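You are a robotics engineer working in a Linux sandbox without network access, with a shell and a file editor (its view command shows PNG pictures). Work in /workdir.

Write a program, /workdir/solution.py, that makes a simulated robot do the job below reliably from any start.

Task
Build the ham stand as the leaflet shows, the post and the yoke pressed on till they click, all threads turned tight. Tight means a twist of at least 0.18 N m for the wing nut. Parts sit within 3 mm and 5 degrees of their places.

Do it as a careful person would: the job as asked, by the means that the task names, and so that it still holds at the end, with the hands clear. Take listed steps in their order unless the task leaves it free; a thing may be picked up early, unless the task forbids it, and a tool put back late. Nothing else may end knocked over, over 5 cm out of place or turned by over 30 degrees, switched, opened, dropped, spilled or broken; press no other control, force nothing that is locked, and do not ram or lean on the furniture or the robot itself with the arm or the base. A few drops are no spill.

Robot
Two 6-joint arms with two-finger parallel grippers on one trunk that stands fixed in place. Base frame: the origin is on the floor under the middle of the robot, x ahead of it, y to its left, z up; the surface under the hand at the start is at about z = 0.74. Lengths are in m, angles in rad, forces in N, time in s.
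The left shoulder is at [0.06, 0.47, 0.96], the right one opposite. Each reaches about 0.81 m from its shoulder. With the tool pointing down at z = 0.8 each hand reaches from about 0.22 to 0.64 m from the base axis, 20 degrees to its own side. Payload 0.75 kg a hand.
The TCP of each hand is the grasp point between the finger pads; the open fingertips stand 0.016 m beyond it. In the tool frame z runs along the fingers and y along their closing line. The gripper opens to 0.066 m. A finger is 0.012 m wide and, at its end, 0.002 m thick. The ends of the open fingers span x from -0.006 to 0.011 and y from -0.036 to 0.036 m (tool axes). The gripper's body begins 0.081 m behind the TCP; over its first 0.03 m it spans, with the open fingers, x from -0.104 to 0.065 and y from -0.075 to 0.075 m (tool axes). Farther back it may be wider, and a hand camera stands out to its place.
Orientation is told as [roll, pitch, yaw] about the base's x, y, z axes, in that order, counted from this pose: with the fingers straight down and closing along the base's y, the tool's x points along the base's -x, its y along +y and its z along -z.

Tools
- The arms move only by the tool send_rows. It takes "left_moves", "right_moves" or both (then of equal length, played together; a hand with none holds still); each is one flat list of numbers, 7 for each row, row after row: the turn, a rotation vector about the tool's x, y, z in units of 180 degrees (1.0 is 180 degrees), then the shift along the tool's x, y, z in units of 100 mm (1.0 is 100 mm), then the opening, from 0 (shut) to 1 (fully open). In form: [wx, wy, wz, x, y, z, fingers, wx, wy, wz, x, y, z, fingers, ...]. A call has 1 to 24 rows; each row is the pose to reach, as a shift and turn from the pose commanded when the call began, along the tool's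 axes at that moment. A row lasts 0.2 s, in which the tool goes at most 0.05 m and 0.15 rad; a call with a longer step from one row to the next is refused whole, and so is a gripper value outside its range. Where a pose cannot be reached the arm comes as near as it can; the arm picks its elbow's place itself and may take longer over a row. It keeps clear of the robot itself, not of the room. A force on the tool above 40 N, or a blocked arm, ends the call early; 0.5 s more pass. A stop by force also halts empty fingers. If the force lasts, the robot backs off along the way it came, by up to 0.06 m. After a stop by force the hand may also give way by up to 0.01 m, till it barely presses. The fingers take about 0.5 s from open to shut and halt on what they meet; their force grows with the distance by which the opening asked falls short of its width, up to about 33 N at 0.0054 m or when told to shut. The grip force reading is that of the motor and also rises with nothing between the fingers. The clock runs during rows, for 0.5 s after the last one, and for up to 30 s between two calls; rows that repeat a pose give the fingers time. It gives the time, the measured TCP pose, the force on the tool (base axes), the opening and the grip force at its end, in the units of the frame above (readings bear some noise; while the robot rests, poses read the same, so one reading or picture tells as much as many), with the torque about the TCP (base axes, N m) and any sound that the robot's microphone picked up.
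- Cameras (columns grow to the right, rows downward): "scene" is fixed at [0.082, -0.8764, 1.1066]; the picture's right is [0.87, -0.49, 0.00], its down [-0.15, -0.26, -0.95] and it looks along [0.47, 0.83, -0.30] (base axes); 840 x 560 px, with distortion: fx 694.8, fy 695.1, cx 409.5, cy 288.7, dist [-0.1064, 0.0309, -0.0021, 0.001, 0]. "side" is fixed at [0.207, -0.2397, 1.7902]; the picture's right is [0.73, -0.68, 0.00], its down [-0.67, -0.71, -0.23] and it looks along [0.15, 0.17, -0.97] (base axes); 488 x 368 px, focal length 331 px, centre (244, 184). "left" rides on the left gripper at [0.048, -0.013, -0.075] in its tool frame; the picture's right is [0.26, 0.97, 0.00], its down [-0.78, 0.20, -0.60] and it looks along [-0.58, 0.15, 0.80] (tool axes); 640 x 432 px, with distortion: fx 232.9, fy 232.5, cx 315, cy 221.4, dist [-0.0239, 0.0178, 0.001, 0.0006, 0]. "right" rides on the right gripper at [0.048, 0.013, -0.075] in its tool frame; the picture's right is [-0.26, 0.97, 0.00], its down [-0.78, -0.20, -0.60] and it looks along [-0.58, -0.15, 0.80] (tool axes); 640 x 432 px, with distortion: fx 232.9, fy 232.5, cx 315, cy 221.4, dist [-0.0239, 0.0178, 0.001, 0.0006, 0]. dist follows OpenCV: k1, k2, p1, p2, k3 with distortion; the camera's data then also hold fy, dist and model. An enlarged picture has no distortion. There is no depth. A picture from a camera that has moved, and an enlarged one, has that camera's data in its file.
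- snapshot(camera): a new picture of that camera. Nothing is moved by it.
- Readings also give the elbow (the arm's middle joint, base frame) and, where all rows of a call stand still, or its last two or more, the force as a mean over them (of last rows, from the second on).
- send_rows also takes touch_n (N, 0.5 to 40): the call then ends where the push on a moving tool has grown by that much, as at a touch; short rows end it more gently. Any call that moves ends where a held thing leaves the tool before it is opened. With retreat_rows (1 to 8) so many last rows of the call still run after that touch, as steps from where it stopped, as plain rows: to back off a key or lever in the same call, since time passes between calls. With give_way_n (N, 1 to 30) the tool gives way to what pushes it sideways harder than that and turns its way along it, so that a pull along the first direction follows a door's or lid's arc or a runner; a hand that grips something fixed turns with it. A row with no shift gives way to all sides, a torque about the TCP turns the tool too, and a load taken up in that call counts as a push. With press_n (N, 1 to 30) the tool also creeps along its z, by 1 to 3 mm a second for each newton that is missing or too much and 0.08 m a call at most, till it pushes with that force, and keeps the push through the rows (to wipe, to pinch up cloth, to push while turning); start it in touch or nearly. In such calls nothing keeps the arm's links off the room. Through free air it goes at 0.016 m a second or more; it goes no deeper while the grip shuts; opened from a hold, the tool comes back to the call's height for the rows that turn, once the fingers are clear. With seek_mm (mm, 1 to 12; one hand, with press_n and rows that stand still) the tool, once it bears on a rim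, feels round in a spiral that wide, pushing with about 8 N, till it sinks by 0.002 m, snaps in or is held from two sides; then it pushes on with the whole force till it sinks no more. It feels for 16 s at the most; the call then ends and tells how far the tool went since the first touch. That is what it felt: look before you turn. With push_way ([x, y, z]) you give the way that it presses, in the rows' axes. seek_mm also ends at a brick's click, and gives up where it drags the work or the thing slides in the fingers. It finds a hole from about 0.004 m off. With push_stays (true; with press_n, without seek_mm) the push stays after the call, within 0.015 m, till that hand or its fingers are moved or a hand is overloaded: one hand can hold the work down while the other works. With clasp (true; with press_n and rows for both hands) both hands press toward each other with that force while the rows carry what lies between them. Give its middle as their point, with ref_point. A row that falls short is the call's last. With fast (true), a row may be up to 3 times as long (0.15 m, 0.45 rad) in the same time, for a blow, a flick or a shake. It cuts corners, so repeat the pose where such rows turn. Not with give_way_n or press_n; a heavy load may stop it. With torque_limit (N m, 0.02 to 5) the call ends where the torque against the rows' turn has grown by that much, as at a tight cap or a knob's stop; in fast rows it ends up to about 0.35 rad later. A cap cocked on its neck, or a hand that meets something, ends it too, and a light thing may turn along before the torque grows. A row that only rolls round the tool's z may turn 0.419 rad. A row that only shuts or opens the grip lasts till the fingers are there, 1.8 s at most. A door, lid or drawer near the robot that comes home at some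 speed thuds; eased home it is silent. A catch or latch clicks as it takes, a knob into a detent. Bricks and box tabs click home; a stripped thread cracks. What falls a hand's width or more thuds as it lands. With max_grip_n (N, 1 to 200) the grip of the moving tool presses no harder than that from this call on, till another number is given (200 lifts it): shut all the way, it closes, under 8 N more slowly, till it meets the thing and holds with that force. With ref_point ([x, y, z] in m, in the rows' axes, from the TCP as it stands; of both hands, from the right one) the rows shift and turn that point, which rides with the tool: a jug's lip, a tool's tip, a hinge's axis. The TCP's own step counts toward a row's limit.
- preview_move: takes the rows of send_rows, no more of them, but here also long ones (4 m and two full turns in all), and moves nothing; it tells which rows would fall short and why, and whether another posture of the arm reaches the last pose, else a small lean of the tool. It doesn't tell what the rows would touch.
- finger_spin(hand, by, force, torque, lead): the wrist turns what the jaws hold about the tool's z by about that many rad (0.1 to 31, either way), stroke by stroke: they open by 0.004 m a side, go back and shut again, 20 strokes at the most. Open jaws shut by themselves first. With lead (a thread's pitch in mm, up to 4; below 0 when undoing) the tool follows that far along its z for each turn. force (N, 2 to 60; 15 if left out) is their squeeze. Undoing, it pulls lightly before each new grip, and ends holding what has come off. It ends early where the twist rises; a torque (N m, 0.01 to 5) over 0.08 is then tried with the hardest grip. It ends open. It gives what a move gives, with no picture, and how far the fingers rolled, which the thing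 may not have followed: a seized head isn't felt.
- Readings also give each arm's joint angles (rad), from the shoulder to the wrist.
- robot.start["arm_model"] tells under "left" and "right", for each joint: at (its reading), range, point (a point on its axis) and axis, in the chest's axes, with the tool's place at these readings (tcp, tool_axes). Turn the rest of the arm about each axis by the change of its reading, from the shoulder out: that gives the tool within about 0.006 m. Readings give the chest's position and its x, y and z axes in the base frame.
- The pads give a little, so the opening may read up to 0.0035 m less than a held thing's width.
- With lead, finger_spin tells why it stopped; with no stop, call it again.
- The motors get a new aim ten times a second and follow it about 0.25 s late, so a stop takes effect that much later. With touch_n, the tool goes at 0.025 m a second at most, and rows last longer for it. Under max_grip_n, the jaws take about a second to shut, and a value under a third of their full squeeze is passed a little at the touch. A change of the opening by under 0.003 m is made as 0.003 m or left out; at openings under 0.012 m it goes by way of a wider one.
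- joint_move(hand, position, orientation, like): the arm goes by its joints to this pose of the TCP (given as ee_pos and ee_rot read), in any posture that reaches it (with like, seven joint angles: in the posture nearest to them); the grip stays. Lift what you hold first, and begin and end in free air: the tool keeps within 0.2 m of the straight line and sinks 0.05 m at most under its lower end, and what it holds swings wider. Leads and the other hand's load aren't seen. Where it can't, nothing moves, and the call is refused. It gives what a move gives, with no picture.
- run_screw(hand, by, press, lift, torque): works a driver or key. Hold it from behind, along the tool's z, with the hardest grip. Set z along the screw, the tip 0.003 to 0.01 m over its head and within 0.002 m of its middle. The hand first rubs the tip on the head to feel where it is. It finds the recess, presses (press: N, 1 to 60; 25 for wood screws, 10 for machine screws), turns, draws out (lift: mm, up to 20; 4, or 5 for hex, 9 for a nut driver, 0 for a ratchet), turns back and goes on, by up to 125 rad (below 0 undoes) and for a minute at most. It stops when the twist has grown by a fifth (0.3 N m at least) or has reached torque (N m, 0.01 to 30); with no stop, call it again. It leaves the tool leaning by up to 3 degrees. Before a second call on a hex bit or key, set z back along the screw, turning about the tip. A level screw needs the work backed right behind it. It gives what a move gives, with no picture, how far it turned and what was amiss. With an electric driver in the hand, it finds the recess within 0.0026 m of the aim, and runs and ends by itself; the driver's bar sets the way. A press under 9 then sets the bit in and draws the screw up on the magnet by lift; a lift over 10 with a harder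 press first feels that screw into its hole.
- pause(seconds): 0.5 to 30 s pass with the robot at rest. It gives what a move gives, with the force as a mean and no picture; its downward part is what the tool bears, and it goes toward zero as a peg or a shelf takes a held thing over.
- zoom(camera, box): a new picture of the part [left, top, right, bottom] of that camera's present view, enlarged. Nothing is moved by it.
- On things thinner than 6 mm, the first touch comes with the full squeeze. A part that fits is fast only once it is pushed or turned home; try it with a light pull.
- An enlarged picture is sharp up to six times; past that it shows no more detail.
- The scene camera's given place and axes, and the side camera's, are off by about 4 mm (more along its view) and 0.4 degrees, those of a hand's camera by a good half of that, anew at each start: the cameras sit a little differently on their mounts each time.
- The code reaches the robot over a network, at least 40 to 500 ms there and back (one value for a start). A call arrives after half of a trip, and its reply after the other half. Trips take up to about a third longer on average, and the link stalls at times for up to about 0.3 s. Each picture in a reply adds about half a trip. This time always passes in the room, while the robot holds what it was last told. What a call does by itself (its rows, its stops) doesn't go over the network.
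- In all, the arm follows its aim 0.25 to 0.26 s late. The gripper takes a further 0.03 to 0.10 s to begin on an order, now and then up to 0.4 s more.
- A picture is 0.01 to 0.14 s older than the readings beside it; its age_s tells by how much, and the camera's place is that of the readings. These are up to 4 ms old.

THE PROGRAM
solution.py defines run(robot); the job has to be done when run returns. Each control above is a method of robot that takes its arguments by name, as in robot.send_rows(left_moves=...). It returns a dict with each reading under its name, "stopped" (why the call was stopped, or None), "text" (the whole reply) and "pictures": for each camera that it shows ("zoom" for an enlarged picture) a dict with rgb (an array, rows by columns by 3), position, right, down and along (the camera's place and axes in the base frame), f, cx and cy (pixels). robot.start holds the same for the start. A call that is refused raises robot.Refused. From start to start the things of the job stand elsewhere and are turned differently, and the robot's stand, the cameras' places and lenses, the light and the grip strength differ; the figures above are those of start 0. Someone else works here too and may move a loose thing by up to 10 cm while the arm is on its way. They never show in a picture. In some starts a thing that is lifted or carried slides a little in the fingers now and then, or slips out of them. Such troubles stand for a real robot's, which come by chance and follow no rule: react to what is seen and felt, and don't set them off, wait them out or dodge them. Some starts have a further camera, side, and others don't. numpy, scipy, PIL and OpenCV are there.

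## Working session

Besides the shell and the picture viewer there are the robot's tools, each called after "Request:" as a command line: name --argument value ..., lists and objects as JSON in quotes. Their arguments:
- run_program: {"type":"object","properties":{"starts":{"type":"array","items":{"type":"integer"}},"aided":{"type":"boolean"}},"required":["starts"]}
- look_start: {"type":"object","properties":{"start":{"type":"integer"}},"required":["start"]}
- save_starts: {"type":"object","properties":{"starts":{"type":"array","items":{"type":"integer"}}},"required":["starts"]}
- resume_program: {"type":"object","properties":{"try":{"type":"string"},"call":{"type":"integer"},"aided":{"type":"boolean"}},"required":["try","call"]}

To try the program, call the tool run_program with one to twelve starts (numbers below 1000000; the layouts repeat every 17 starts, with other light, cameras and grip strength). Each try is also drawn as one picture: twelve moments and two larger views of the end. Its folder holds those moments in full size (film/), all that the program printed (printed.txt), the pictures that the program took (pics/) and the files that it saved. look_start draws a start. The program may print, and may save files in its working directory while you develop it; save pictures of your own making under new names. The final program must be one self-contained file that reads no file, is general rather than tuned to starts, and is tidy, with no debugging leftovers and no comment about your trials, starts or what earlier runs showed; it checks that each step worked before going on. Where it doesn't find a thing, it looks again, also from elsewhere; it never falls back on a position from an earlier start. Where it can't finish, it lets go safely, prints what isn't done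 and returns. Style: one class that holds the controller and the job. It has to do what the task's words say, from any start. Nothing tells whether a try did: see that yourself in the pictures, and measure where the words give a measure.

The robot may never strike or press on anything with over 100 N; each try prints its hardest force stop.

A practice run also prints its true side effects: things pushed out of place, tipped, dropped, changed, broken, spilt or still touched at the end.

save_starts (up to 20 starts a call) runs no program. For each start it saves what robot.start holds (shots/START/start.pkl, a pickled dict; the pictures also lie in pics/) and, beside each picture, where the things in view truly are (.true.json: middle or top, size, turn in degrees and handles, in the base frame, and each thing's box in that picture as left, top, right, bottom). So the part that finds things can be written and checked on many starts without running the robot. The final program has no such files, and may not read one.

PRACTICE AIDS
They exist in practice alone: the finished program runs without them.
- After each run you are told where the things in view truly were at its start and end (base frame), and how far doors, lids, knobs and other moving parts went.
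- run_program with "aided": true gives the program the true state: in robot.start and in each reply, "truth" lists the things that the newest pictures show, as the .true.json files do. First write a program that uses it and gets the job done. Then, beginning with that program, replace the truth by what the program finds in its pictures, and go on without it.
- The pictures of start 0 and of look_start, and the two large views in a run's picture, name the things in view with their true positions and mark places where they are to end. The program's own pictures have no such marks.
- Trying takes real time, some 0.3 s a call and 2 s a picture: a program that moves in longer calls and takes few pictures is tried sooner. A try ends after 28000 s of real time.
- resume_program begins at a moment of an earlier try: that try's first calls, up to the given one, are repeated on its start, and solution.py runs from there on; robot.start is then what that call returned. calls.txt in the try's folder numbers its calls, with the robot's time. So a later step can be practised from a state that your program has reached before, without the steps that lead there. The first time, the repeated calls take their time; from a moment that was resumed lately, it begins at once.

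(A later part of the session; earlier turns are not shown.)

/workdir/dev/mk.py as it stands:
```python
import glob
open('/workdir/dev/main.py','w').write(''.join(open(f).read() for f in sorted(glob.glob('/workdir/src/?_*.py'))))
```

```bash
cd /workdir; ls; ls runs | tail -8; python3 dev/mk.py; wc -l dev/main.py; cat solution.py; cat dev/wrap.py; nproc
```

```text
dev
pics
runs
shots
solution.py
src
start0
tab.py
020_start5
021_start5
022_start17
022_start22
023_start22
024_start22
025_start22
026_start22
1753 dev/main.py
import sys; sys.path.insert(0,'/workdir/dev')
import wrap
def run(robot): wrap.go(robot,'023_start22',376)
"""dev wrapper: logs, overlays, checkpoints"""
import sys,time,pickle,glob,os,traceback,gzip
import main
from main import *
np.set_printoptions(linewidth=200,suppress=True,precision=2)
TRUE=dict(board='ham stand board',ring='glide ring',cradle='swivel cradle',post='wooden post',brace='wooden brace',yoke='hoof yoke',bar='clamp bar',nut='wing nut')
class Spy:
    def __init__(s,r): s.r=r; s.start=r.start; s.Refused=r.Refused; s.n=0; s.log=None
    def __getattr__(s,k):
        f=getattr(s.r,k)
        def g(**a):
            r=f(**a); s.n+=1; s.last=r
            odd=[l for l in r.get('text','').split('\n') if l.strip() and not l.startswith(('clock','left_','right_','chest','left joints','right joints'))]; keys={a:r[a] for a in r if a not in s.start and 'mean force' not in a and 'joints allow' not in a}
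            if k not in('zoom','snapshot') and (odd or keys or r.get('stopped')): s.log('  !!',k,r.get('stopped'),keys,' | '.join(odd)[:400])
            return r
        return g
class Dev(HamStand):
    def __init__(s,robot,run=None,call=None):
        s.f=open('log.txt','w',buffering=1); s.t0=time.time(); s.np_=0; s.view=None; s.reply=robot.start
        spy=Spy(robot); spy.log=s.log
        if run:
            s.robot=spy; spy.n=call; s.__dict__.update(undump(glob.glob(f'/workdir/runs/{run}*/state{call:03d}.pkl')[0])); s.view=None
            for t in s.things: t.__dict__.setdefault('fast',bool(t.seat))
            reattach(s)
            for a in s.arms: a.__dict__.setdefault('leg',None)
        else: super().__init__(spy)
        ff=main.fit_edges
        def fe(view,model,guess,cov,screens):
            r=ff(view,model,guess,cov,screens)
            if r: r.guess=guess; r.cov=cov
            s.fits.append((model,r,screens,guess)); return r
        main.fit_edges=fe; s.fits=[]
    def log(s,*a): print('[%d %.0fs r%.0f]'%(s.robot.n,s.reply['clock'],time.time()-s.t0),*a,file=s.f)
    def flush(s):
        v=s.view
        if v is not None:
            im=((v.rgb[...,::-1]/255.)**.7*255).astype(np.uint8).copy()
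            for pix,col in v.marks:
                for u in pix: cv2.circle(im,tuple(np.rint(u*16).astype(int)),11,col,-1,cv2.LINE_AA,4)
            cv2.putText(im,'%d %s %s'%(v.id,v.camera.name,' '.join(v.notes)),(3,14),0,.45,(0,0,0),3); cv2.putText(im,'%d %s %s'%(v.id,v.camera.name,' '.join(v.notes)),(3,14),0,.45,(0,255,255),1)
            cv2.imwrite('v%03d.jpg'%v.id,im,[1,88])
    def take(s,camera,points=None):
        v=super().take(camera,points); v.id=s.robot.n; v.marks=[]; v.notes=[]; s.view=v; s.flush()
        s.dump('snap%03d.pkl'%v.id,shot=Bag(rgb=v.rgb,f=v.f,centre=v.centre,T=v.T,camera=camera)); return v
    def mark(s,view,model,T,screens,col,note):
        view.marks.append((edge_points(view,model,T,screens,4).pixels,col)); view.notes.append(note); s.view=view; s.flush()
    def update(s,A,fit):
        C=A@s.P@A.T; g=fit.pull; H=fit.information
        try: s.m2=g@np.linalg.lstsq(H+H@C@H,g,rcond=1e-12)[0]
        except Exception: s.m2=-1
        s.used=fit; super().update(A,fit)
    def measure(s,view,thing):
        s.fits=[]; s.used=None; r=super().measure(view,thing)
        if r is not None:
            f=s.used or s.fits[0][1]; d=offset(f.guess,f.T); d[:3]=apply(f.T,thing.model.centre)-apply(f.guess,thing.model.centre)
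            s.log('   v%d %s %s'%(view.id,view.camera.name,thing.name),' '.join('%.2f'%x[1].score for x in s.fits if x[1]),'n',f.count,'d',(d*np.r_[[1e3]*3,[57.3]*3]).round(1),'m2 %.0f'%s.m2 if s.used else 'REJ','MOVED' if len(s.fits)>1 and s.used is s.fits[1][1] else '')
            s.mark(view,s.fits[0][0],s.pose(thing),s.screens(view,thing),(255,0,255) if s.used else (0,0,255),'%s %.2f'%(thing.name,r))
        return r
    def measure_fingers(s,arm):
        s.fits=[]; T=arm.camera.T.copy(); super().measure_fingers(arm)
        s.log('fingers',[f[1] and '%.2f'%f[1].score for f in s.fits],offset(T,arm.camera.T)*1e3)
        s.mark(s.view,s.fits[-1][0],s.pose(arm.tool),[],(255,0,255),'fingers')
    def try_guess(s,view,thing,T):
        f=super().try_guess(view,thing,T); s.log('   guess v%d'%view.id,thing.name,T[:2,3],f and '%.2f %d'%(f.score,f.count)); return f
    def blobs_like(s,view,thing):
        b=super().blobs_like(view,thing); s.log('  blobs v%d'%view.id,thing.name,[(round(float(m[0][0]),2),m[0][1][:2,3].round(2).tolist()) for m in b]); return b
    def follow(s,*paths,**k):
        super().follow(*paths,**k)
        for arm,p in paths: s.log('  follow',arm.name,'miss',((arm.q-p[-1])*1e3).round(1),'mm',((tool_of(arm.q)-tool_of(p[-1]))[:3,3]*1e3).round(1),'F',s.reply[arm.name+'_force'])
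    def send(s,tracks,**k):
        q0=[a.q for a,_ in tracks]; c0=[a.command for a,_ in tracks]; r=super().send(tracks,**k)
        with open('moves.pkl','ab') as f:
            for (a,rows),q,c in zip(tracks,q0,c0): pickle.dump(dict(n=s.robot.n,arm=a.name,q0=q,c0=c,rows=np.array(rows),q=a.q,load=s.load_of(a),F=s.reply[a.name+'_force'],M=s.reply[a.name+'_ft_torque'],caller=sys._getframe(1).f_code.co_name,free=sys._getframe(1).f_locals.get('free')),f)
        return r
    def report(s):
        for t in s.things:
            T=s.pose(t); s.log('thing',t.name,t.found,(apply(T,t.model.centre)*1e3).round(1),'yaw %.1f'%np.degrees(np.arctan2(T[1,0],T[0,0])),'tilt %.1f'%np.degrees(tilt(T)))
        for a in s.arms: s.log('arm',a.name,np.degrees(a.errors[:12]),'base',offset(a.shoulder,a.parent.T)*1e3,'tool',offset(np.eye(4),a.tool.T)*1e3)
    def dump(s,name,**more):
        d={k:v for k,v in s.__dict__.items() if k not in('robot','f','t0','view','fits','used','args','shot','error','assembly')}; d.update(more); d['reply']={k:v for k,v in s.reply.items() if k!='pictures'}
        names={id(t.model):t.name for t in s.things}; names.update({id(c.lens.rgb):'none' for c in s.cameras.values()}); names.update({id(c.lens.channels):'none' for c in s.cameras.values()})
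        names.update({id(x):k for k,x in enumerate(SEATS)})
        class Pk(pickle.Pickler):
            def persistent_id(p,o): return names.get(id(o))
        with gzip.open(name,'wb',1) as f: Pk(f).dump(d)
    def save(s,tag='',**more):
        s.dump('state%03d.pkl'%s.robot.n,**more); s.log('SAVED',tag)
def reattach(s):
    for t in s.things:
        if t.parent is not None and t.parent is not s.board and t.seat: t.T=inv(s.pose(s.board))@s.pose(t); t.parent=s.board
    s.assembly=joined([(s.board.model,UPRIGHT)]+[(t.model,t.T) for t in s.things if t.__dict__.get('fast')])
MODELS={}
def undump(name):
    class Up(pickle.Unpickler):
        def persistent_load(p,k):
            if isinstance(k,int): return SEATS[k]
            if k!='none' and k not in MODELS: MODELS[k]=edge_model(*SHAPES[k])
            return MODELS.get(k)
    return Up(gzip.open(name,'rb')).load()
def snap(run,k,cls=HamStand):
    """state and view as they were when picture k was taken"""
    s=cls.__new__(cls); s.__dict__.update(undump(glob.glob(f'/workdir/runs/{run}*/snap{k:03d}.pkl')[0])); w=s.shot; reattach(s)
    v=view_of(dict(rgb=w.rgb,f=w.f,cx=w.centre[0]+.5,cy=w.centre[1]+.5,position=w.T[:3,3],right=w.T[:3,0],down=w.T[:3,1],along=w.T[:3,2])); v.camera=w.camera; v.colours=None
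    return s,v
def paint(v,items,up=1):
    im=cv2.resize(((v.rgb[...,::-1]/255.)**.7*255).astype(np.uint8),None,fx=up,fy=up,interpolation=cv2.INTER_CUBIC)
    for m,T,sc in items:
        for u in edge_points(v,m,T,sc,3).pixels: cv2.circle(im,tuple(np.rint(((u+.5)*up-.5)*16).astype(int)),10,(255,0,255),-1,cv2.LINE_AA,4)
    return im
def _trace(name,fmt):
    def f(s,*a,**k):
        s.log('>',name,fmt(s,*a,**k)); s.dump('state%03d.pkl'%s.robot.n,args=a); return getattr(HamStand,name)(s,*a,**k)
    setattr(Dev,name,f)
def _leg(l): return '%s g%d legs %d last %d'%(l.arm.name,l.index[1],l.legs,l.last)+' goal %s'%l.goal[:3,3].round(3)
_trace('pick',lambda s,t,l:t.name+' '+_leg(l)+' lean %.0f'%np.degrees(tilt(s.pose(t)@l.hold)))
_trace('set_down',lambda s,t,l:t.name)
_trace('insert',lambda s,t,seat,l:t.name+' lean %.0f'%np.degrees(tilt(l.goal@l.hold)))
_trace('press_home',lambda s,t:t.name)
_trace('slide',lambda s,p:'%s -> %s'%(apply(p[0],MORTISE*MM).round(3),apply(p[-1],MORTISE*MM).round(3)))
def _wrap(name,fmt):
    def f(s,*a,**k):
        r=getattr(HamStand,name)(s,*a,**k); s.log('  ',name,fmt(s,r,*a,**k)); return r
    setattr(Dev,name,f)
U=np.r_[[1e3]*3,[57.3]*3]
_wrap('set_fingers',lambda s,r,a,g:'%s ask %.1f gap %.1f F %.1f'%(a.name,g*1e3,a.gap*1e3,s.reply[a.name+'_grip_force']))
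_wrap('height_over',lambda s,r,a,seat,goal:(s.off_seat(a.held,goal)*U).round(1))
_wrap('set_fast',lambda s,r,t,f:f and (t.name,(s.off_seat(t,t.seat.T)*U).round(1)))
_wrap('centre',lambda s,r,t,h:round(h*1e3,1))
_wrap('push',lambda s,r,a,T,f,*b,**k:'%s N: left %s F %s'%(f,(offset(T,s.pose(a.tool))*U).round(1),s.reply[a.name+'_force']))
_wrap('press',lambda s,r,a,f,p:'%s N: F %s z %.1f'%(f,s.reply[a.name+'_force'],s.pose(a.tool)[2,3]*1e3))
def _trim(s,arm,T,point,tol):
    e=lambda:(carry_over(shift(s.pose(arm.tool)[:3,3]),point)@offset(s.pose(arm.tool),T)*U).round(1); a=e(); q=arm.q
    r=HamStand.trim(s,arm,T,point,tol); s.log('   trim',a,'->',*((e(),((arm.q-q)*1e3).round(0)) if r else ['ok'])); return r
Dev.trim=_trim
def _study(s,arm,seat):
    HamStand.study(s,arm,seat); t=arm.held; A=s.sensitivity(t,s.board,apply(s.pose(t),t.model.corners[:,2].min()*UP))[:2]; s.log('   doubt %.2f'%(1e3*np.sqrt(np.trace(A@s.P@A.T))))
Dev.study=_study

def _step(s):
    try: return HamStand.step(s)
    except Exception as e:
        s.log('TROUBLE',e,[(x.name,x.lineno) for x in traceback.extract_tb(e.__traceback__) if 'main' in x.filename]); s.dump('state%03d.pkl'%s.robot.n,args=()); raise
Dev.step=_step
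def _survey(s):
    if s.robot.n==0: HamStand.survey(s); s.report(); s.save()
Dev.survey=_survey
_trace('tighten',lambda s,t:'')
_trace('inspect',lambda s:'')
_trace('find',lambda s,t:t.name)
_wrap('roll',lambda s,r,a,q,g,**k:'to %.2f q6 %.3f M %.2f gap %.1f'%(q,a.q[5],s.twist(a),a.gap*1e3))
_wrap('find_on_seat',lambda s,r,c,t:r)
def go(robot,*a,cls=Dev):
    s=cls(robot,*a); main.PATIENCE=2
    try: s.work()
    except Exception: traceback.print_exc(file=sys.stdout)
    s.report(); s.save()
2
```

```bash
cd /workdir; cat src/a_geometry.py src/b_parts.py
```

```text
"""Builds the ham stand: ring, cradle, post, brace, yoke, bar and two wing nuts, in the leaflet's order.

The parts are found by their colour and outline and measured by fitting their edges in the pictures. One Kalman filter
holds the poses of all parts and cameras together with the arms' errors, so every picture also calibrates the robot.
A planner picks arm and grasp for each part, with stops on the way where a part has to change hands or be stood up.
Lengths are in metres, except in the tables of shapes and grasps, which are in millimetres.
"""
import itertools
from types import SimpleNamespace

import cv2
import numpy as np
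from numpy.linalg import inv, norm
from scipy import ndimage
from scipy.spatial import ConvexHull
from scipy.spatial.transform import Rotation

MM = 0.001
TABLE = 0.74
X, Y, Z = 0, 1, 2
UP = np.array([0.0, 0.0, 1.0])
Bag = type('Bag', (SimpleNamespace,), dict(__eq__=object.__eq__, __ne__=object.__ne__, __hash__=object.__hash__))


# ---------------------------------------------------------------- rigid frames (4 x 4, singly or stacked)

def shift(place):
    place = np.asarray(place, float)
    T = np.tile(np.eye(4), place.shape[:-1] + (1, 1))
    T[..., :3, 3] = place
    return T


def turn(axis, angle):
    T = shift(np.zeros(np.shape(angle) + (3,)))
    i, j = (axis + 1) % 3, (axis + 2) % 3
    T[..., i, i] = T[..., j, j] = np.cos(angle)
    T[..., j, i] = np.sin(angle)
    T[..., i, j] = -np.sin(angle)
    return T


def frame(place, axes):
    T = shift(place)
    T[..., :3, :3] = axes
    return T


def apply(T, points):
    return np.asarray(points) @ np.swapaxes(T[..., :3, :3], -1, -2) + (T[:, None, :3, 3] if T.ndim > 2 else T[:3, 3])


def nudge(T, step):
    """T, shifted and turned about its own origin by a six-vector."""
    return frame(T[:3, 3] + step[:3], Rotation.from_rotvec(step[3:]).as_matrix() @ T[:3, :3])


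def offset(A, B):
    """The six-vector that nudges A to B."""
    return np.r_[B[:3, 3] - A[:3, 3], Rotation.from_matrix(B[:3, :3] @ A[:3, :3].T).as_rotvec()]


def carry_over(T, point):
    """Maps a small motion of the frame T, in its own axes, to the motion of a point riding with it."""
    A = np.kron(np.eye(2), T[:3, :3])
    A[:3, 3:] = np.cross(T[:3, :3].T, point - T[:3, 3]).T
    return A


def spread(lengths, degrees):
    """Standard deviations of a pose, from millimetres and degrees."""
    return np.r_[np.broadcast_to(lengths, 3) * MM, np.radians(np.broadcast_to(degrees, 3))]


def raised(T, height):
    return shift(height * UP) @ T


def backed(T, distance):
    return T @ shift(-distance * UP)


def heading(T):
    return np.arctan2(T[..., 1, 0], T[..., 0, 0])


def tilt(T):
    return np.arccos(np.clip(abs(T[..., 2, 2]), 0, 1))


# ---------------------------------------------------------------- the arms

SIDES = {'left': 1, 'right': -1}
DOWN = turn(Y, np.pi)
LINKS = [((0, 0, 0), Z), ((0, 0, 0), Y), ((0.0595, 0, 0.3), Y), ((0, 0, 0.3), Z), ((0, 0, 0), Y), ((0, 0, 0), Z)]
WRIST_TO_TOOL = 0.1997
FULL_OPENING = 0.066
LOWEST = np.array([-2.0, -1.2, 0.48, -2.5, 0.3, -2.9])
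HIGHEST = np.array([2.0, 1.14, 2.7, 2.5, 2.1, 2.9])
STIFFNESS = np.array([43, 265, 227, 78, 37, 11.5])
SAG = np.array([0, 2.74, 3.2, 16, 10.5, 0]) * 1e-3
STICTION = np.array([4.2, 2.5, 7.5, 2, 2.2, 4.9]) * 1e-3
STICTION_UNDER_LOAD = np.array([0, 1.45, 0, 3, 4, 0]) * 1e-3
SCATTER = 0.002


def joint_frames(q):
    """The frames of the six joints and of the tool, from the shoulder."""
    frames = [np.eye(4)]
    for (reach, axis), angle in zip(LINKS, np.moveaxis(q, -1, 0)):
        frames.append(frames[-1] @ shift(reach) @ turn(axis, angle))
    return frames[1:] + [frames[-1] @ shift(WRIST_TO_TOOL * UP)]


def tool_of(q):
    return joint_frames(q)[-1]


def joints_for(T):
    """Joint angles, elbow up, for tool frames taken from the shoulder; not a number where they are out of reach."""
    wrist = T[..., :3, 3] - WRIST_TO_TOOL * T[..., :3, 2]
    upper, fore = norm(LINKS[2][0]), LINKS[3][0][2]
    crank = np.arctan2(LINKS[2][0][0], LINKS[2][0][2])
    cosine = ((wrist ** 2).sum(-1) - upper ** 2 - fore ** 2) / (2 * upper * fore)
    bend = np.arccos(np.where(abs(cosine) <= 1, cosine, np.nan))
    swing = np.arctan2(wrist[..., 1], wrist[..., 0])
    slope = np.arctan2(norm(wrist[..., :2], axis=-1), wrist[..., 2])
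    slope = slope - np.arctan2(fore * np.sin(bend), upper + fore * np.cos(bend))
    M = turn(Y, -slope - bend) @ turn(Z, -swing) @ T
    return np.stack([swing, slope - crank, bend + crank, np.arctan2(M[..., 1, 2], M[..., 0, 2]),
                     np.arccos(np.clip(M[..., 2, 2], -1, 1)), np.arctan2(M[..., 2, 1], -M[..., 2, 0])], -1)


def mechanics(q, load=0.0):
    """The tool's Jacobian and the joints' gravity torques."""
    frames = joint_frames(q)
    places = np.array([T[:3, 3] for T in frames])
    axes = np.array([T[:3, axis] for T, (_, axis) in zip(frames, LINKS)])
    torque = np.zeros(6)
    for last, near, far, share, mass in ((1, 1, 2, 0.5, 0.8), (2, 2, 3, 0.5, 0.7), (5, 5, 6, 0.4, 0.85),
                                         (5, 5, 6, 1, load)):
        centre = places[near] + share * (places[far] - places[near])
        torque[:last + 1] -= 9.81 * mass * np.cross(axes, centre - places[:6])[:last + 1, 2]
    return np.r_[np.cross(axes, places[6] - places[:6]).T, axes.T], torque


def strain(q):
    """How awkward postures are; infinite outside the joints' ranges."""
    room = np.nan_to_num(np.minimum(q - LOWEST, HIGHEST - q), nan=-1)
    cost = (np.clip(1 - room / [0.3, 0.15, 0.4, 0.6, 0.4, 0.3], 0, 1) ** 2).sum(-1)
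    return np.where((room > 0).all(-1), cost, np.inf)


# ---------------------------------------------------------------- shapes, as unions of convex solids

def block(*levels, x=0):
    """Corners of rectangles, given as (height, length, width)."""
    return np.array([(x + u * a / 2, v * b / 2, z) for z, a, b in levels
                     for u, v in ((-1, -1), (-1, 1), (1, 1), (1, -1))])


def lathe(*levels, x=0, y=0, corners=24):
    """Corners of circles, given as (height, diameter)."""
    angles = np.arange(corners) * 2 * np.pi / corners
    return np.array([(x + d / 2 * np.cos(a), y + d / 2 * np.sin(a), z) for z, d in levels for a in angles])


def prism(outline, thickness, axis):
    return np.concatenate([np.insert(np.array(outline, float), axis, s * thickness / 2, 1) for s in (-1, 1)])


def box(*ranges):
    return np.array(list(itertools.product(*ranges)), float)


def both_sides(solids, axis):
    return [V * np.where(np.arange(3) == axis, s, 1) for s in (-1, 1) for V in solids]


def yoke_solids():
    angles = np.linspace(0, np.pi / 2, 7)
    trough = np.c_[27 * np.sin(angles), 50 - 27 * np.cos(angles)]
    outside = [[(0, 0), (15, 0)], [(15, 0), (30, 0)], [(30, 0)], [(30, 0), (56, 24)], [(56, 24)], [(56, 24), (56, 50)]]
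    half = [prism(np.r_[trough[k:k + 2], outside[k]], 32, X) for k in range(6)]
    return both_sides(half + [lathe((50, 7.9), (71.2, 7.9), (72.2, 5.9), y=42, corners=20)], Y)


def finger_solids(gap):
    blade = np.r_[box((-1.3, 8.6), (0.37, 2.1), (17.5,)), box((20.1,), (4.65, 23.6), (-36.6,)),
                  box((-22.8, 20.1), (5.8, 23.9), (-51.4,))]
    knuckle = lathe((4.5, 17), (25.4, 17), x=21, y=-50.6, corners=12)[:, [0, 2, 1]]
    return both_sides([V + [0, gap / MM / 2, 0] for V in (blade, knuckle, box((-22, 20), (5.8, 24.5), (-85, -51)))], Y)


PALM = [box((-24, 22), (-75, 75), (-96, -68)), box((-25, 36), (-45, 45), (-135, -92)),
        box((-28, 28), (-30, 30), (-225, -135)), box((38, 66), (-32, 32), (-94, -66)),
        prism([(-62, -137), (-30, -120), (-94, -86), (-107, -110)], 56, Y)]
FOREARM = [box((-30, 30), (-30, 30), (-20, 320))]

# Solids, rims of holes (with the way they open), the radius of the edges and, for mirroring metal, how well they show.
SHAPES = {
    'board': ([block((-24.1, 380, 160), (0, 380, 160)), lathe((0, 9.9), (19.6, 9.9), (21, 7.1), x=-90)],
              [(block((0, 19.2, 39.4), x=140), 1), (block((0, 35, 19.3), x=94.7), 1)], 0.5),
    'ring': ([lathe((0, 42), (8.5, 42), corners=48)], [(lathe((8.5, 11.1)), 1), (lathe((0, 11.1)), -1)], 0.5),
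    'cradle': ([lathe((0, 38.4), (13.9, 38.4), corners=32), block((13.9, 42, 39.4), (16.7, 42, 37.4))]
               + both_sides([prism([(19.7, 13.9), (18.7, 16.7), (50.8, 39.2), (52.2, 36.9)], 42, X)], Y), [], 0, 0.85),
    'post': ([block((0, 28, 50), (140, 28, 50)), block((0, 18.2, 38.3), (-17.9, 18.2, 38.3), (-19.4, 15.2, 35.3)),
              block((140, 14, 24.2), (153.5, 14, 24.2), (155, 11, 21.2))], [], 1.5),
    'brace': ([prism([(28, 0), (28, 80.2), (14.1, 80.2), (-28, 14.1), (-28, 0)], 18, Y),
               block((0, 34.4, 18), (-17.7, 34.4, 18), (-19.2, 31.4, 15), x=-3)], [], 0.8),
    'yoke': (yoke_solids(), [(block((0, 14.3, 24.7)), -1)], 0.5),
    'bar': ([block((0, 26, 112), (14, 26, 112))],
            [(lathe((z, 9.7), y=y), way) for y in (-42, 42) for z, way in ((14, 1), (0, -1))], 0.5),
    'nut': ([lathe((0, 20), (12.1, 20), corners=32)]
            + both_sides([prism([(9.8, 1.2), (19.7, 11), (19.7, 20.4), (17.5, 23), (11.6, 23), (6.6, 12.1)], 3.9, Y)], X),
            [(lathe((12.1, 9)), 1)], 0.5, 0.75),
}


def body_of(solids):
    """Corners and face planes of convex solids, in metres."""
    solids = [V * MM for V in solids]
    planes = [np.unique(ConvexHull(V).equations.round(7) + 0.0, axis=0) for V in solids]
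    corners = np.concatenate(solids)
    centre = (corners.min(0) + corners.max(0)) / 2
    return Bag(solids=solids, planes=planes, corners=corners, centre=centre, radius=norm(corners - centre, axis=1).max())


def distance_to(body, points):
    """How far points lie outside a body; negative inside."""
    return np.min([(points @ E[:, :3].T + E[:, 3]).max(-1) for E in body.planes], 0)


def skin_of(solids, spacing):
    """Points all over the faces of solids, corners included, in metres."""
    points = []
    for V in solids:
        hull = ConvexHull(V)
        points.append(V[hull.vertices])
        for a, b, c in V[hull.simplices]:
            n = int(2 * max(norm(b - a), norm(c - a), norm(c - b)) / spacing) + 1
            u, v = np.array([(i, j) for i in range(n + 1) for j in range(n + 1 - i)]).T / n
            points.append(a + np.outer(u, b - a) + np.outer(v, c - a))
    points = np.concatenate(points)
    return points[np.unique((points / spacing).round(), axis=0, return_index=True)[1]] * MM


def edge_model(solids, rims=(), fillet=0, clarity=1, spacing=0.6):
    """A body with points along its edges, each with its direction and the normals of the two faces that meet there."""
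    model, edges = body_of(solids), []
    for V in model.solids:
        hull = ConvexHull(V)
        normals = hull.equations[:, :3]
        for face, (corners, neighbours) in enumerate(zip(hull.simplices, hull.neighbors)):
            edges += [(V[corners[k - 1]], V[corners[k - 2]], normals[face], normals[other])
                      for k, other in enumerate(neighbours) if other > face and normals[face] @ normals[other] < 0.99999]
    for loop, way in rims:
        edges += [(p * MM, q * MM, way * UP, way * UP) for p, q in zip(loop, np.roll(loop, 1, 0))]
    rows = []
    for p, q, a, b in edges:
        count = max(1, int(norm(q - p) / MM / spacing))
        rows += [(p + (q - p) * (k + 0.5) / count, (q - p) / count, a, b) for k in range(count)]
    points, steps, a, b = np.swapaxes(rows, 0, 1)
    along, flatness = steps / norm(steps, axis=1)[:, None], (a * b).sum(1)
    angles = (np.arange(36)[:, None] + 0.37) * np.pi / 18
    around = points[:, None] + 0.1 * MM * (a[:, None] * np.cos(angles) + np.cross(along, a)[:, None] * np.sin(angles))
    filled = (distance_to(model, around) < 0).mean(1)
    rim, bare = flatness > 0.99999, filled < 0.54 - np.arccos(flatness.clip(-1, 1)) / (2 * np.pi)
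    keep = rim | bare | ((abs(filled - 0.5) > 0.06) & (filled < 0.94))
    model.points, model.steps, model.a, model.b = points[keep], steps[keep], a[keep], b[keep]
    model.clarity, model.crease = clarity, (rim | ~bare | (flatness < 0.9))[keep]
    model.fillet = (bare & ~rim)[keep] * fillet * MM
    return model


def joined(members):
    """One edge model of several, each given with its pose."""
    whole = body_of([apply(T, V) / MM for model, T in members for V in model.solids])
    whole.points = np.concatenate([apply(T, model.points) for model, T in members])
    for key in ('steps', 'a', 'b'):
        vars(whole)[key] = np.concatenate([vars(model)[key] @ T[:3, :3].T for model, T in members])
    for key in ('crease', 'fillet'):
        vars(whole)[key] = np.concatenate([vars(model)[key] for model, _ in members])
    whole.clarity = np.mean([model.clarity for model, _ in members])
    return whole


# ---------------------------------------------------------------- pictures

def view_of(picture):
    """A picture without distortion, with the colour channels that edges are sought in."""
    rgb, f, cx, cy = picture['rgb'], picture['f'], picture['cx'], picture['cy']
    if 'dist' in picture:
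        lens, plain = (np.array([[f, 0, cx], [0, fy, cy], [0, 0, 1]]) for fy in (picture['fy'], f))
        maps = cv2.initUndistortRectifyMap(lens, np.array(picture['dist']), None, plain, rgb.shape[1::-1], cv2.CV_32FC1)
        rgb = cv2.remap(rgb, *maps, cv2.INTER_CUBIC, borderMode=cv2.BORDER_REPLICATE)
    smooth = cv2.GaussianBlur(rgb.astype(np.float32), (0, 0), 0.7)
    channels = smooth @ np.float32([[0.33, 2, 0.5], [0.33, -2, 0.5], [0.33, 0, -1]])
    axes = Rotation.from_matrix(np.array([picture['right'], picture['down'], picture['along']]).T).as_matrix()
    return Bag(rgb=rgb, channels=channels, f=f, centre=np.array([cx, cy]) - 0.5, size=np.array(rgb.shape[1::-1]),
               T=frame(picture['position'], axes), covered=None, colours=None)


def project(view, points):
    local = (np.asarray(points) - view.T[:3, 3]) @ view.T[:3, :3]
    return local[..., :2] / np.maximum(local[..., 2:], 0.003) * view.f + view.centre, local[..., 2]


def point_at(view, pixel, height):
    ray = view.T[:3, :3] @ np.r_[(pixel - view.centre) / view.f, 1]
    return view.T[:3, 3] + ray * (height - view.T[2, 3]) / min(ray[2], -1e-3)


def in_picture(view, pixels, depth, border=3):
    return (depth > 0.02) & (pixels > border).all(-1) & (pixels < view.size - 1 - border).all(-1)


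def silhouette(view, body, T):
    mask = np.zeros(view.size[::-1], np.uint8)
    for V in body.solids:
        pixels, depth = project(view, apply(T, V))
        if depth.min() > 0.003:
            cv2.fillConvexPoly(mask, cv2.convexHull((pixels * 8).round().astype(np.int32)), 1, shift=3)
    return mask


def hidden(body, eye, points, margin):
    """Which points the body, grown by a margin, hides from the eye; all in the body's frame."""
    rays, centre = points - eye, body.centre - eye
    nearest = rays * np.clip(rays @ centre / (rays ** 2).sum(1), 0, 1)[:, None]
    near = np.flatnonzero(norm(nearest - centre, axis=1) < body.radius + 2 * MM)
    out = np.zeros(len(points), bool)
< truncated lines 333-371 >
...3, 3], rate), np.transpose(growth)])


def edges_across(view, points, reach):
    """Places and strengths of the picture's edges along the normals of the points."""
    steps = np.arange(-reach - 1, reach + 2)
    lines = points.pixels[:, None] + points.normals[:, None] * steps[:, None]
    colour = np.mean([cv2.remap(view.channels, np.float32(lines + aside * points.along[:, None]), None, cv2.INTER_LINEAR,
                                borderMode=cv2.BORDER_REPLICATE) for aside in (-1.5, 0, 1.5)], 0)
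    slope = norm(colour[:, 2:] - colour[:, :-2], axis=2)
    before, after = np.roll(slope, 1, 1), np.roll(slope, -1, 1)
    places = steps[1:-1] + np.clip(0.5 * (before - after) / np.minimum(before + after - 2 * slope, -1e-6), -0.5, 0.5)
    contrast = (slope / (cv2.blur(colour[:, 1:-1, 0], (7, 1)) + 25)) ** 2
    strength = np.where((slope > before) & (slope >= after), contrast / (contrast + 0.01), 0)
    strength[:, [0, -1]] = 0
    if view.covered is not None:
        strength *= cv2.remap(view.covered, np.float32(lines[:, 1:-1]), None, cv2.INTER_NEAREST) == 0
    return places, strength


def coarse_step(view, points, covariance):
    """The likely step of a pose that brings most of its edge points onto edges, by an annealed random search."""
    random, root = np.random.default_rng(0), np.linalg.cholesky(covariance)
    A = points.J[:, :6] @ root
    reach = int(np.clip(3 * np.percentile(norm(A, axis=1), 90), 4, 80))
    strength = np.pad(edges_across(view, points, reach)[1], ((0, 0), (25, 25)))
    trials, width, scatter = np.r_[np.zeros((1, 6)), random.normal(size=(1500, 6))], max(1.2, reach / 10), 0.5
    for _ in range(7):
        near = range(-int(2.5 * width), int(2.5 * width) + 1)
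        reward = np.max([np.roll(strength, k, 1) * np.float32(np.exp(-0.5 * (k / width) ** 2)) for k in near], 0)
        index = np.clip(np.rint(trials @ A.T).astype(int) + reach + 25, 0, reward.shape[1] - 1)
        best = trials[np.argsort(0.003 * (trials ** 2).sum(1) - reward[np.arange(len(A)), index].mean(1))[:40]]
        jump = np.linalg.cholesky(inv(A.T @ A / len(A) / width ** 2 + np.eye(6) / scatter ** 2))
        trials = np.r_[best, np.repeat(best, 20, 0) + 0.6 * random.normal(size=(800, 6)) @ jump.T]
        width, scatter = max(1.2, 0.7 * width), 0.8 * scatter
    return root @ best[0]


def fit_edges(view, model, guess, covariance, screens):
    """Fits a model to the picture. Gives pose, score and what the edges tell of the pose, or None if too few show."""
    T, prior = guess, inv(covariance)
    for search in (covariance, 0.3 * covariance, 0.05 * covariance):
        points = edge_points(view, model, T, screens, 5)
        if len(points.J) < 10:
            return None
        if np.mean((points.J[:, :6] @ search * points.J[:, :6]).sum(1)) > 1.5:
            T = nudge(T, coarse_step(view, points, search))
    for reach in (2.5, 2, 1.5, 1.2, 1.2):
        points = edge_points(view, model, T, screens, 3.5)
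        J, K = points.J[:, :6], points.J[:, 6:]
        if len(J) < 14:
            return None
        places, strength = edges_across(view, points, int(2 * reach) + 2)
        best = np.arange(len(J)), (strength * np.exp(-0.5 * (places / reach) ** 2)).argmax(1)
        miss, strength = places[best], strength[best]
        noise = (0.4 ** 2 + (0.15 * MM * view.f / points.depth) ** 2) * max(1, len(J) / 25)
        left = miss
        for _ in range(4):
            weight = strength / (1 + (2 * left / reach) ** 2) ** 2 / noise
            growth = np.linalg.solve(K.T * weight @ K + np.eye(2) / (0.2 * MM) ** 2, K.T * weight)
            gather = J.T * weight - J.T * weight @ K @ growth
            step = np.linalg.solve(gather @ J + prior, gather @ miss - prior @ offset(guess, T))
            left = miss - J @ step - K @ (growth @ (miss - J @ step))
        pull = gather @ (miss + J @ offset(guess, T))
        T = nudge(T, step)
    score = np.average(strength * np.exp(-0.5 * left ** 2), weights=np.where(points.outline, 1, 0.5))
    return Bag(T=T, score=score / model.clarity, count=len(J), information=gather @ J, pull=pull)


def colours_of(view):
    """Masks of the table, of wood, of dark wood and of colourless things, by their tone against the table's."""
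    logs = np.log(cv2.GaussianBlur(view.rgb.astype(np.float32), (0, 0), 0.7) + 4)
    tone = np.dstack([logs.mean(2), logs[..., 0] - logs[..., 1], logs[..., 1] - logs[..., 2]])
    green = (tone[..., 1] < -0.04) & (tone[..., 2] > 0.06) & (tone[..., 0] > 3.5)
    light, red, yellow = np.moveaxis(tone - (np.median(tone[green], 0) if green.any() else 0), 2, 0)
    wood = red > 0.28
    table = (red < 0.085) & (red > -0.12) & (yellow > -0.09) & (light > -1.2)
    return dict(table=table, wood=wood, dark=wood & (light + 2 * yellow < -0.15), plain=~table & ~wood)


def outline_matches(view, body, rests, place, blob, known):
    """Resting poses near a place, best first, rated by how well their outline covers a blob; 'known' pixels count."""
    scale = min(1.0, 28 * project(view, place)[1] / (view.f * body.radius))
    origin = project(view, place)[0] - 64 / scale
    window = Bag(T=view.T, f=view.f * scale, centre=(view.centre - origin) * scale, size=np.array([128, 128]))
    warp = np.c_[np.eye(2), -origin] * scale
    blob, known = (cv2.warpAffine(np.float32(mask), warp, (128, 128)) for mask in (blob, known))
    blob, known, matches = np.pad(blob, 16), np.pad(known, 16), []
    for rest, period in rests:
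        for yaw in np.radians(np.arange(0, period, 10)):
            T = turn(Z, yaw) @ rest
            centre = apply(T, body.centre)
            T = shift(point_at(view, project(view, place)[0], centre[2]) - centre) @ T
            for _ in range(2):
                mask = np.float32(silhouette(window, body, T))
                shared, seen = (cv2.matchTemplate(image, mask, cv2.TM_CCORR) for image in (blob, known))
                rating = 2 * shared / (seen + blob.sum() + 0.15 * (mask.sum() - seen) + 1)
                best = np.unravel_index(rating.argmax(), rating.shape)
                centre = apply(T, body.centre)
                T = shift(point_at(window, project(window, centre)[0] + best[::-1] - 16, centre[2]) - centre) @ T
            matches.append((rating[best], T))
    return sorted(matches, key=lambda match: -match[0])


# ---------------------------------------------------------------- the parts and how they can be held

BOARD_TOP = TABLE + 28 * MM
PIN, MORTISE = np.array([-90.0, 0, 0]), np.array([140.0, 0, 0])
UPRIGHT, X_UP, Y_UP, Y_DOWN = np.eye(4), turn(Y, -np.pi / 2), turn(X, np.pi / 2), turn(X, -np.pi / 2)
ALONG_Y, ALONG_X, ALL_ROUND = (turn(Z, np.radians(a)) for a in ([0, 180], [90, 270], np.arange(0, 360, 15)))
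FINGERTIP = 17.5
FINGER_END = np.array([3.7, 0, FINGERTIP])
PALM_BODY, FOREARM_BODY = body_of(PALM), body_of(FOREARM)
FINGER_SKIN, PALM_SKIN, FOREARM_SKIN = skin_of(finger_solids(0), 7), skin_of(PALM, 18), skin_of(FOREARM, 40)
HAND_SKIN = np.r_[FINGER_SKIN, PALM_SKIN]
HAND_SPREAD = np.r_[np.sign(FINGER_SKIN) * [0, 0.5, 0], 0 * PALM_SKIN]
HAND_MARGIN = 0.7 * MM + 0.06 * (FINGERTIP * MM - HAND_SKIN[:, 2]).clip(0, 0.15)


def hand_points(gaps):
    return HAND_SKIN + HAND_SPREAD * np.asarray(gaps)[..., None, None]


def resting(kind, *turns):
    """Poses of a part on a level face at height nought, each with the degrees after which its outline repeats."""
    corners = np.concatenate(SHAPES[kind][0]) * MM
    return [(raised(R, -apply(R, corners)[:, 2].min()), period) for R, period in turns]


def grasps_at(point, closings, width, leans, best=None, cost=0.0, inset=5.0, aside=3.7, low=False, play=22):
    """Grasps of a point, leaning about the closing line; leans above nought put the camera on top.

    'best' is the lean for seating the part, if the grasp serves for that. The point lies 'inset' behind the
    fingertips; with 'low' it gives the height of their lowest corner instead.
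    """
    grasps = []
    for R, lean in itertools.product(closings, leans):
        angle = np.radians(lean)
        centre = np.add(point, low * inset * (abs(np.cos(angle)) + abs(np.sin(angle))) * UP)
        T = shift(centre * MM) @ R @ DOWN @ turn(Y, angle) @ shift(np.array([-aside, 0, inset - FINGERTIP]) * MM)
        grasps.append(Bag(T=T, width=width * MM, opening=min(FULL_OPENING, (width + play) * MM), cost=cost,
                          seating=np.inf if best is None else ((lean - best) / 45) ** 2))
    return grasps


def usable(grasps, solids, margin=2 * MM):
    """Those grasps, as arrays, at which the hand gets to the part and touches it with the fingertips only."""
    body, kept = body_of(solids), []
    for g in grasps:
        tests = [(backed(g.T, back), g.opening, margin) for back in (0, 0.015, 0.035)] + [(g.T, g.width, -1.2 * MM)]
        for T, gap, least in tests:
            points = apply(T, hand_points(gap))
            points = points[norm(points - body.centre, axis=1) < body.radius + margin]
            if len(points) and distance_to(body, points).min() < least:
                break
        else:
            kept.append(g)
    return Bag(**{key: np.array([vars(g)[key] for g in kept]) for key in vars(kept[0])})


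def part_of(kind, colour, area, mass, rests, grasps, symmetries=ALONG_Y, stands=()):
    """Colour, area seen from above, mass, ways to lie, to be stood for a moment and to be held."""
    return Bag(colour=colour, area=area, mass=mass, rests=resting(kind, *rests), stands=resting(kind, *stands),
               symmetries=symmetries, grasps=usable(sum(grasps, []), SHAPES[kind][0]), skin=skin_of(SHAPES[kind][0], 9))


SLIGHT, ANY = range(-50, 41, 10), range(-140, 141, 10)
PARTS = {
    'board': Bag(colour='wood', area=60000, mass=0, rests=[(shift((BOARD_TOP - TABLE) * UP), 360)], stands=[]),
    'ring': part_of('ring', 'plain', 1400, 0.02, [(UPRIGHT, 10)],
                    [grasps_at((0, 0, 1.8), ALONG_Y[:1], 42, SLIGHT, 0, low=True)], ALL_ROUND),
    'cradle': part_of('cradle', 'plain', 4400, 0.1, [(UPRIGHT, 180)],
                      [grasps_at((0, 0, 15.3), ALONG_X[:1], 42, SLIGHT, 0, inset=8)]),
    'post': part_of('post', 'dark', 8500, 0.17, [(X_UP, 360)],
                    [grasps_at((0, 0, z), ALONG_Y[:1], 50, ANY, None, cost, 7) for z, cost in ((70, 0.1), (45, 0.5))]
                    + [grasps_at((0, 0, z), ALONG_Y[:1], 50, range(55, 81, 5), 70, cost, 8)
                       for z, cost in ((60, 0.1), (75, 0), (90, 0.1), (110, 0.5))]),
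    'brace': part_of('brace', 'dark', 4000, 0.06, [(Y_UP, 360), (Y_DOWN, 360)],
                     [grasps_at((0, 0, 7), ALONG_X, 56, ANY)]
                     + [grasps_at((x, 0, z), ALONG_Y, 18, range(-50, 61, 10), 35, cost, 8)
                        for x, z, cost in ((2, 30, 0.1), (8, 45, 0), (14, 60, 0.2))], UPRIGHT[None], [(UPRIGHT, 360)]),
    'yoke': part_of('yoke', 'wood', 4000, 0.1, [(X_UP, 360), (UPRIGHT, 180)],
                    [grasps_at((0, y, 41), ALONG_Y[:1], 29.5, ANY, None, 0.3) for y in (-41.2, 41.2)]
                    + [grasps_at((0, y, 41), ALONG_Y[:1], 29.5, range(50, 76, 5), 62, 0.3) for y in (-41.2, 41.2)]
                    + [grasps_at((0, 0, 13), ALONG_X[:1], 32, SLIGHT, 0, 0, 7)]),
    'bar': part_of('bar', 'plain', 3000, 0.05, [(UPRIGHT, 180)],
                   [grasps_at((0, y, 2.5), ALONG_X[:1], 26, SLIGHT, 0, abs(y) / 40, low=True) for y in (-22, 0, 22)]),
    'nut': part_of('nut', 'plain', 500, 0.03, [(UPRIGHT, 180)],
                   [grasps_at((0, 0, 2.2), ALONG_Y[:1], 20, SLIGHT, None, 0.1, low=True),
                    grasps_at((0, 0, 2.2), ALONG_Y[:1], 20, [0], 0, aside=1, low=True)]),
}

# The board is slid by its pin and by the wall between its end and the outer mortise.
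END_OF_BOARD = ([box(span, (-80, 80), (-26, 0)) for span in ((60, 130.5), (149.5, 190))]
                + both_sides([box((130, 150), (19.5, 80), (-26, 0))], Y))
HANDLES = [usable(grasps_at(PIN + (0, 0, 6), ALL_ROUND, 9.9, SLIGHT, low=True), SHAPES['board'][0]),
           usable(sum((grasps_at((169.8, y, -11), ALONG_X, 40.5, range(-50, 51, 10), cost=abs(y) / 40, low=True, play=12)
                       for y in (-8, -4, 0, 4, 8)), []), END_OF_BOARD, 3 * MM)]


def seat_of(kind, place, depth, play, sideways=0, fastening=None, holds=()):
    """Where a part goes on the board, how far it slides on, how loosely it sits and how far aside it comes down.

    A part that has to click or to be screwed tight has 'holds', the poses of the hand for that.
    """
    return Bag(kind=kind, T=shift(place * MM), depth=depth * MM, play=spread(*play), fastening=fastening,
               sideways=np.array([-sideways * MM, 0, 0]), holds=np.array([hold.T for hold in holds]))


def presses_at(height):
    return grasps_at((0, 0, height), ALL_ROUND, 0, range(-20, 21, 10), inset=0)


FIRM, SWIVELLING, ON_THREAD = (0.2, 0.15), (0.3, (0.2, 0.2, 1.5)), (0.25, (0.3, 0.3, 4))
HUB = grasps_at((0, 0, 4), ALONG_Y, 20, [0], inset=0, aside=0.5)
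SEATS = [seat_of('ring', PIN, 21, SWIVELLING),
         seat_of('cradle', PIN + (0, 0, 8.7), 12.3, SWIVELLING),
         seat_of('post', MORTISE, 19.4, FIRM, fastening='click', holds=presses_at(155)),
         seat_of('brace', MORTISE - (42.3, 0, 0), 19.2, (0.3, 0.7), sideways=10),
         seat_of('yoke', MORTISE + (0, 0, 140), 15, FIRM, fastening='click', holds=presses_at(23)),
         seat_of('bar', MORTISE + (0, 0, 190), 22.2, (0.4, (0.2, 0.2, 0.6)), sideways=28),
         seat_of('nut', MORTISE + (0, -42, 204), 8.2, ON_THREAD, fastening='thread', holds=HUB),
         seat_of('nut', MORTISE + (0, 42, 204), 8.2, ON_THREAD, fastening='thread', holds=HUB)]
PITCH, STROKE, CLEAR_OF_WINGS, TIGHT = 1.25 * MM, np.pi / 2, 56 * MM, 0.33


# ---------------------------------------------------------------- maps of the table

MAP_CORNER, MAP_SIZE, CELL = np.array([0.1, -0.72]), np.array([400, 720]), 2 * MM
LEVELS = TABLE + np.array([0, 12, 24, 40, 65, 100, 150, 220]) * MM
VOXELS = np.stack(np.meshgrid(*(MAP_CORNER[k] + CELL * np.arange(0.5, MAP_SIZE[k], 2) for k in (X, Y)), LEVELS,
                              indexing='ij'), -1).astype(np.float32)


def cells_of(points):
    index = np.rint((points[..., :2] - MAP_CORNER) / CELL).astype(int).clip(0, MAP_SIZE - 1)
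    return index[..., 0], index[..., 1]


def grown(heights, margin):
    return cv2.dilate(heights, cv2.getStructuringElement(cv2.MORPH_ELLIPSE, (2 * round(margin / CELL) + 1,) * 2))


def heights_of(*solids):
    """A map of the tops of convex solids on the table."""
    heights = np.full(MAP_SIZE, TABLE, np.float32)
    for V in sorted(solids, key=lambda V: V[:, 2].max()):
        cv2.fillConvexPoly(heights, cv2.convexHull(np.int32(np.c_[cells_of(V)[::-1]])), float(V[:, 2].max()))
    return heights


def solids_at(body, T):
    return [apply(T, V) for V in body.solids]


def between(A, B, count):
    """Frames on the straight way from A to B, without A."""
    return np.array([nudge(A, offset(A, B) * k / count) for k in range(1, count + 1)])
```

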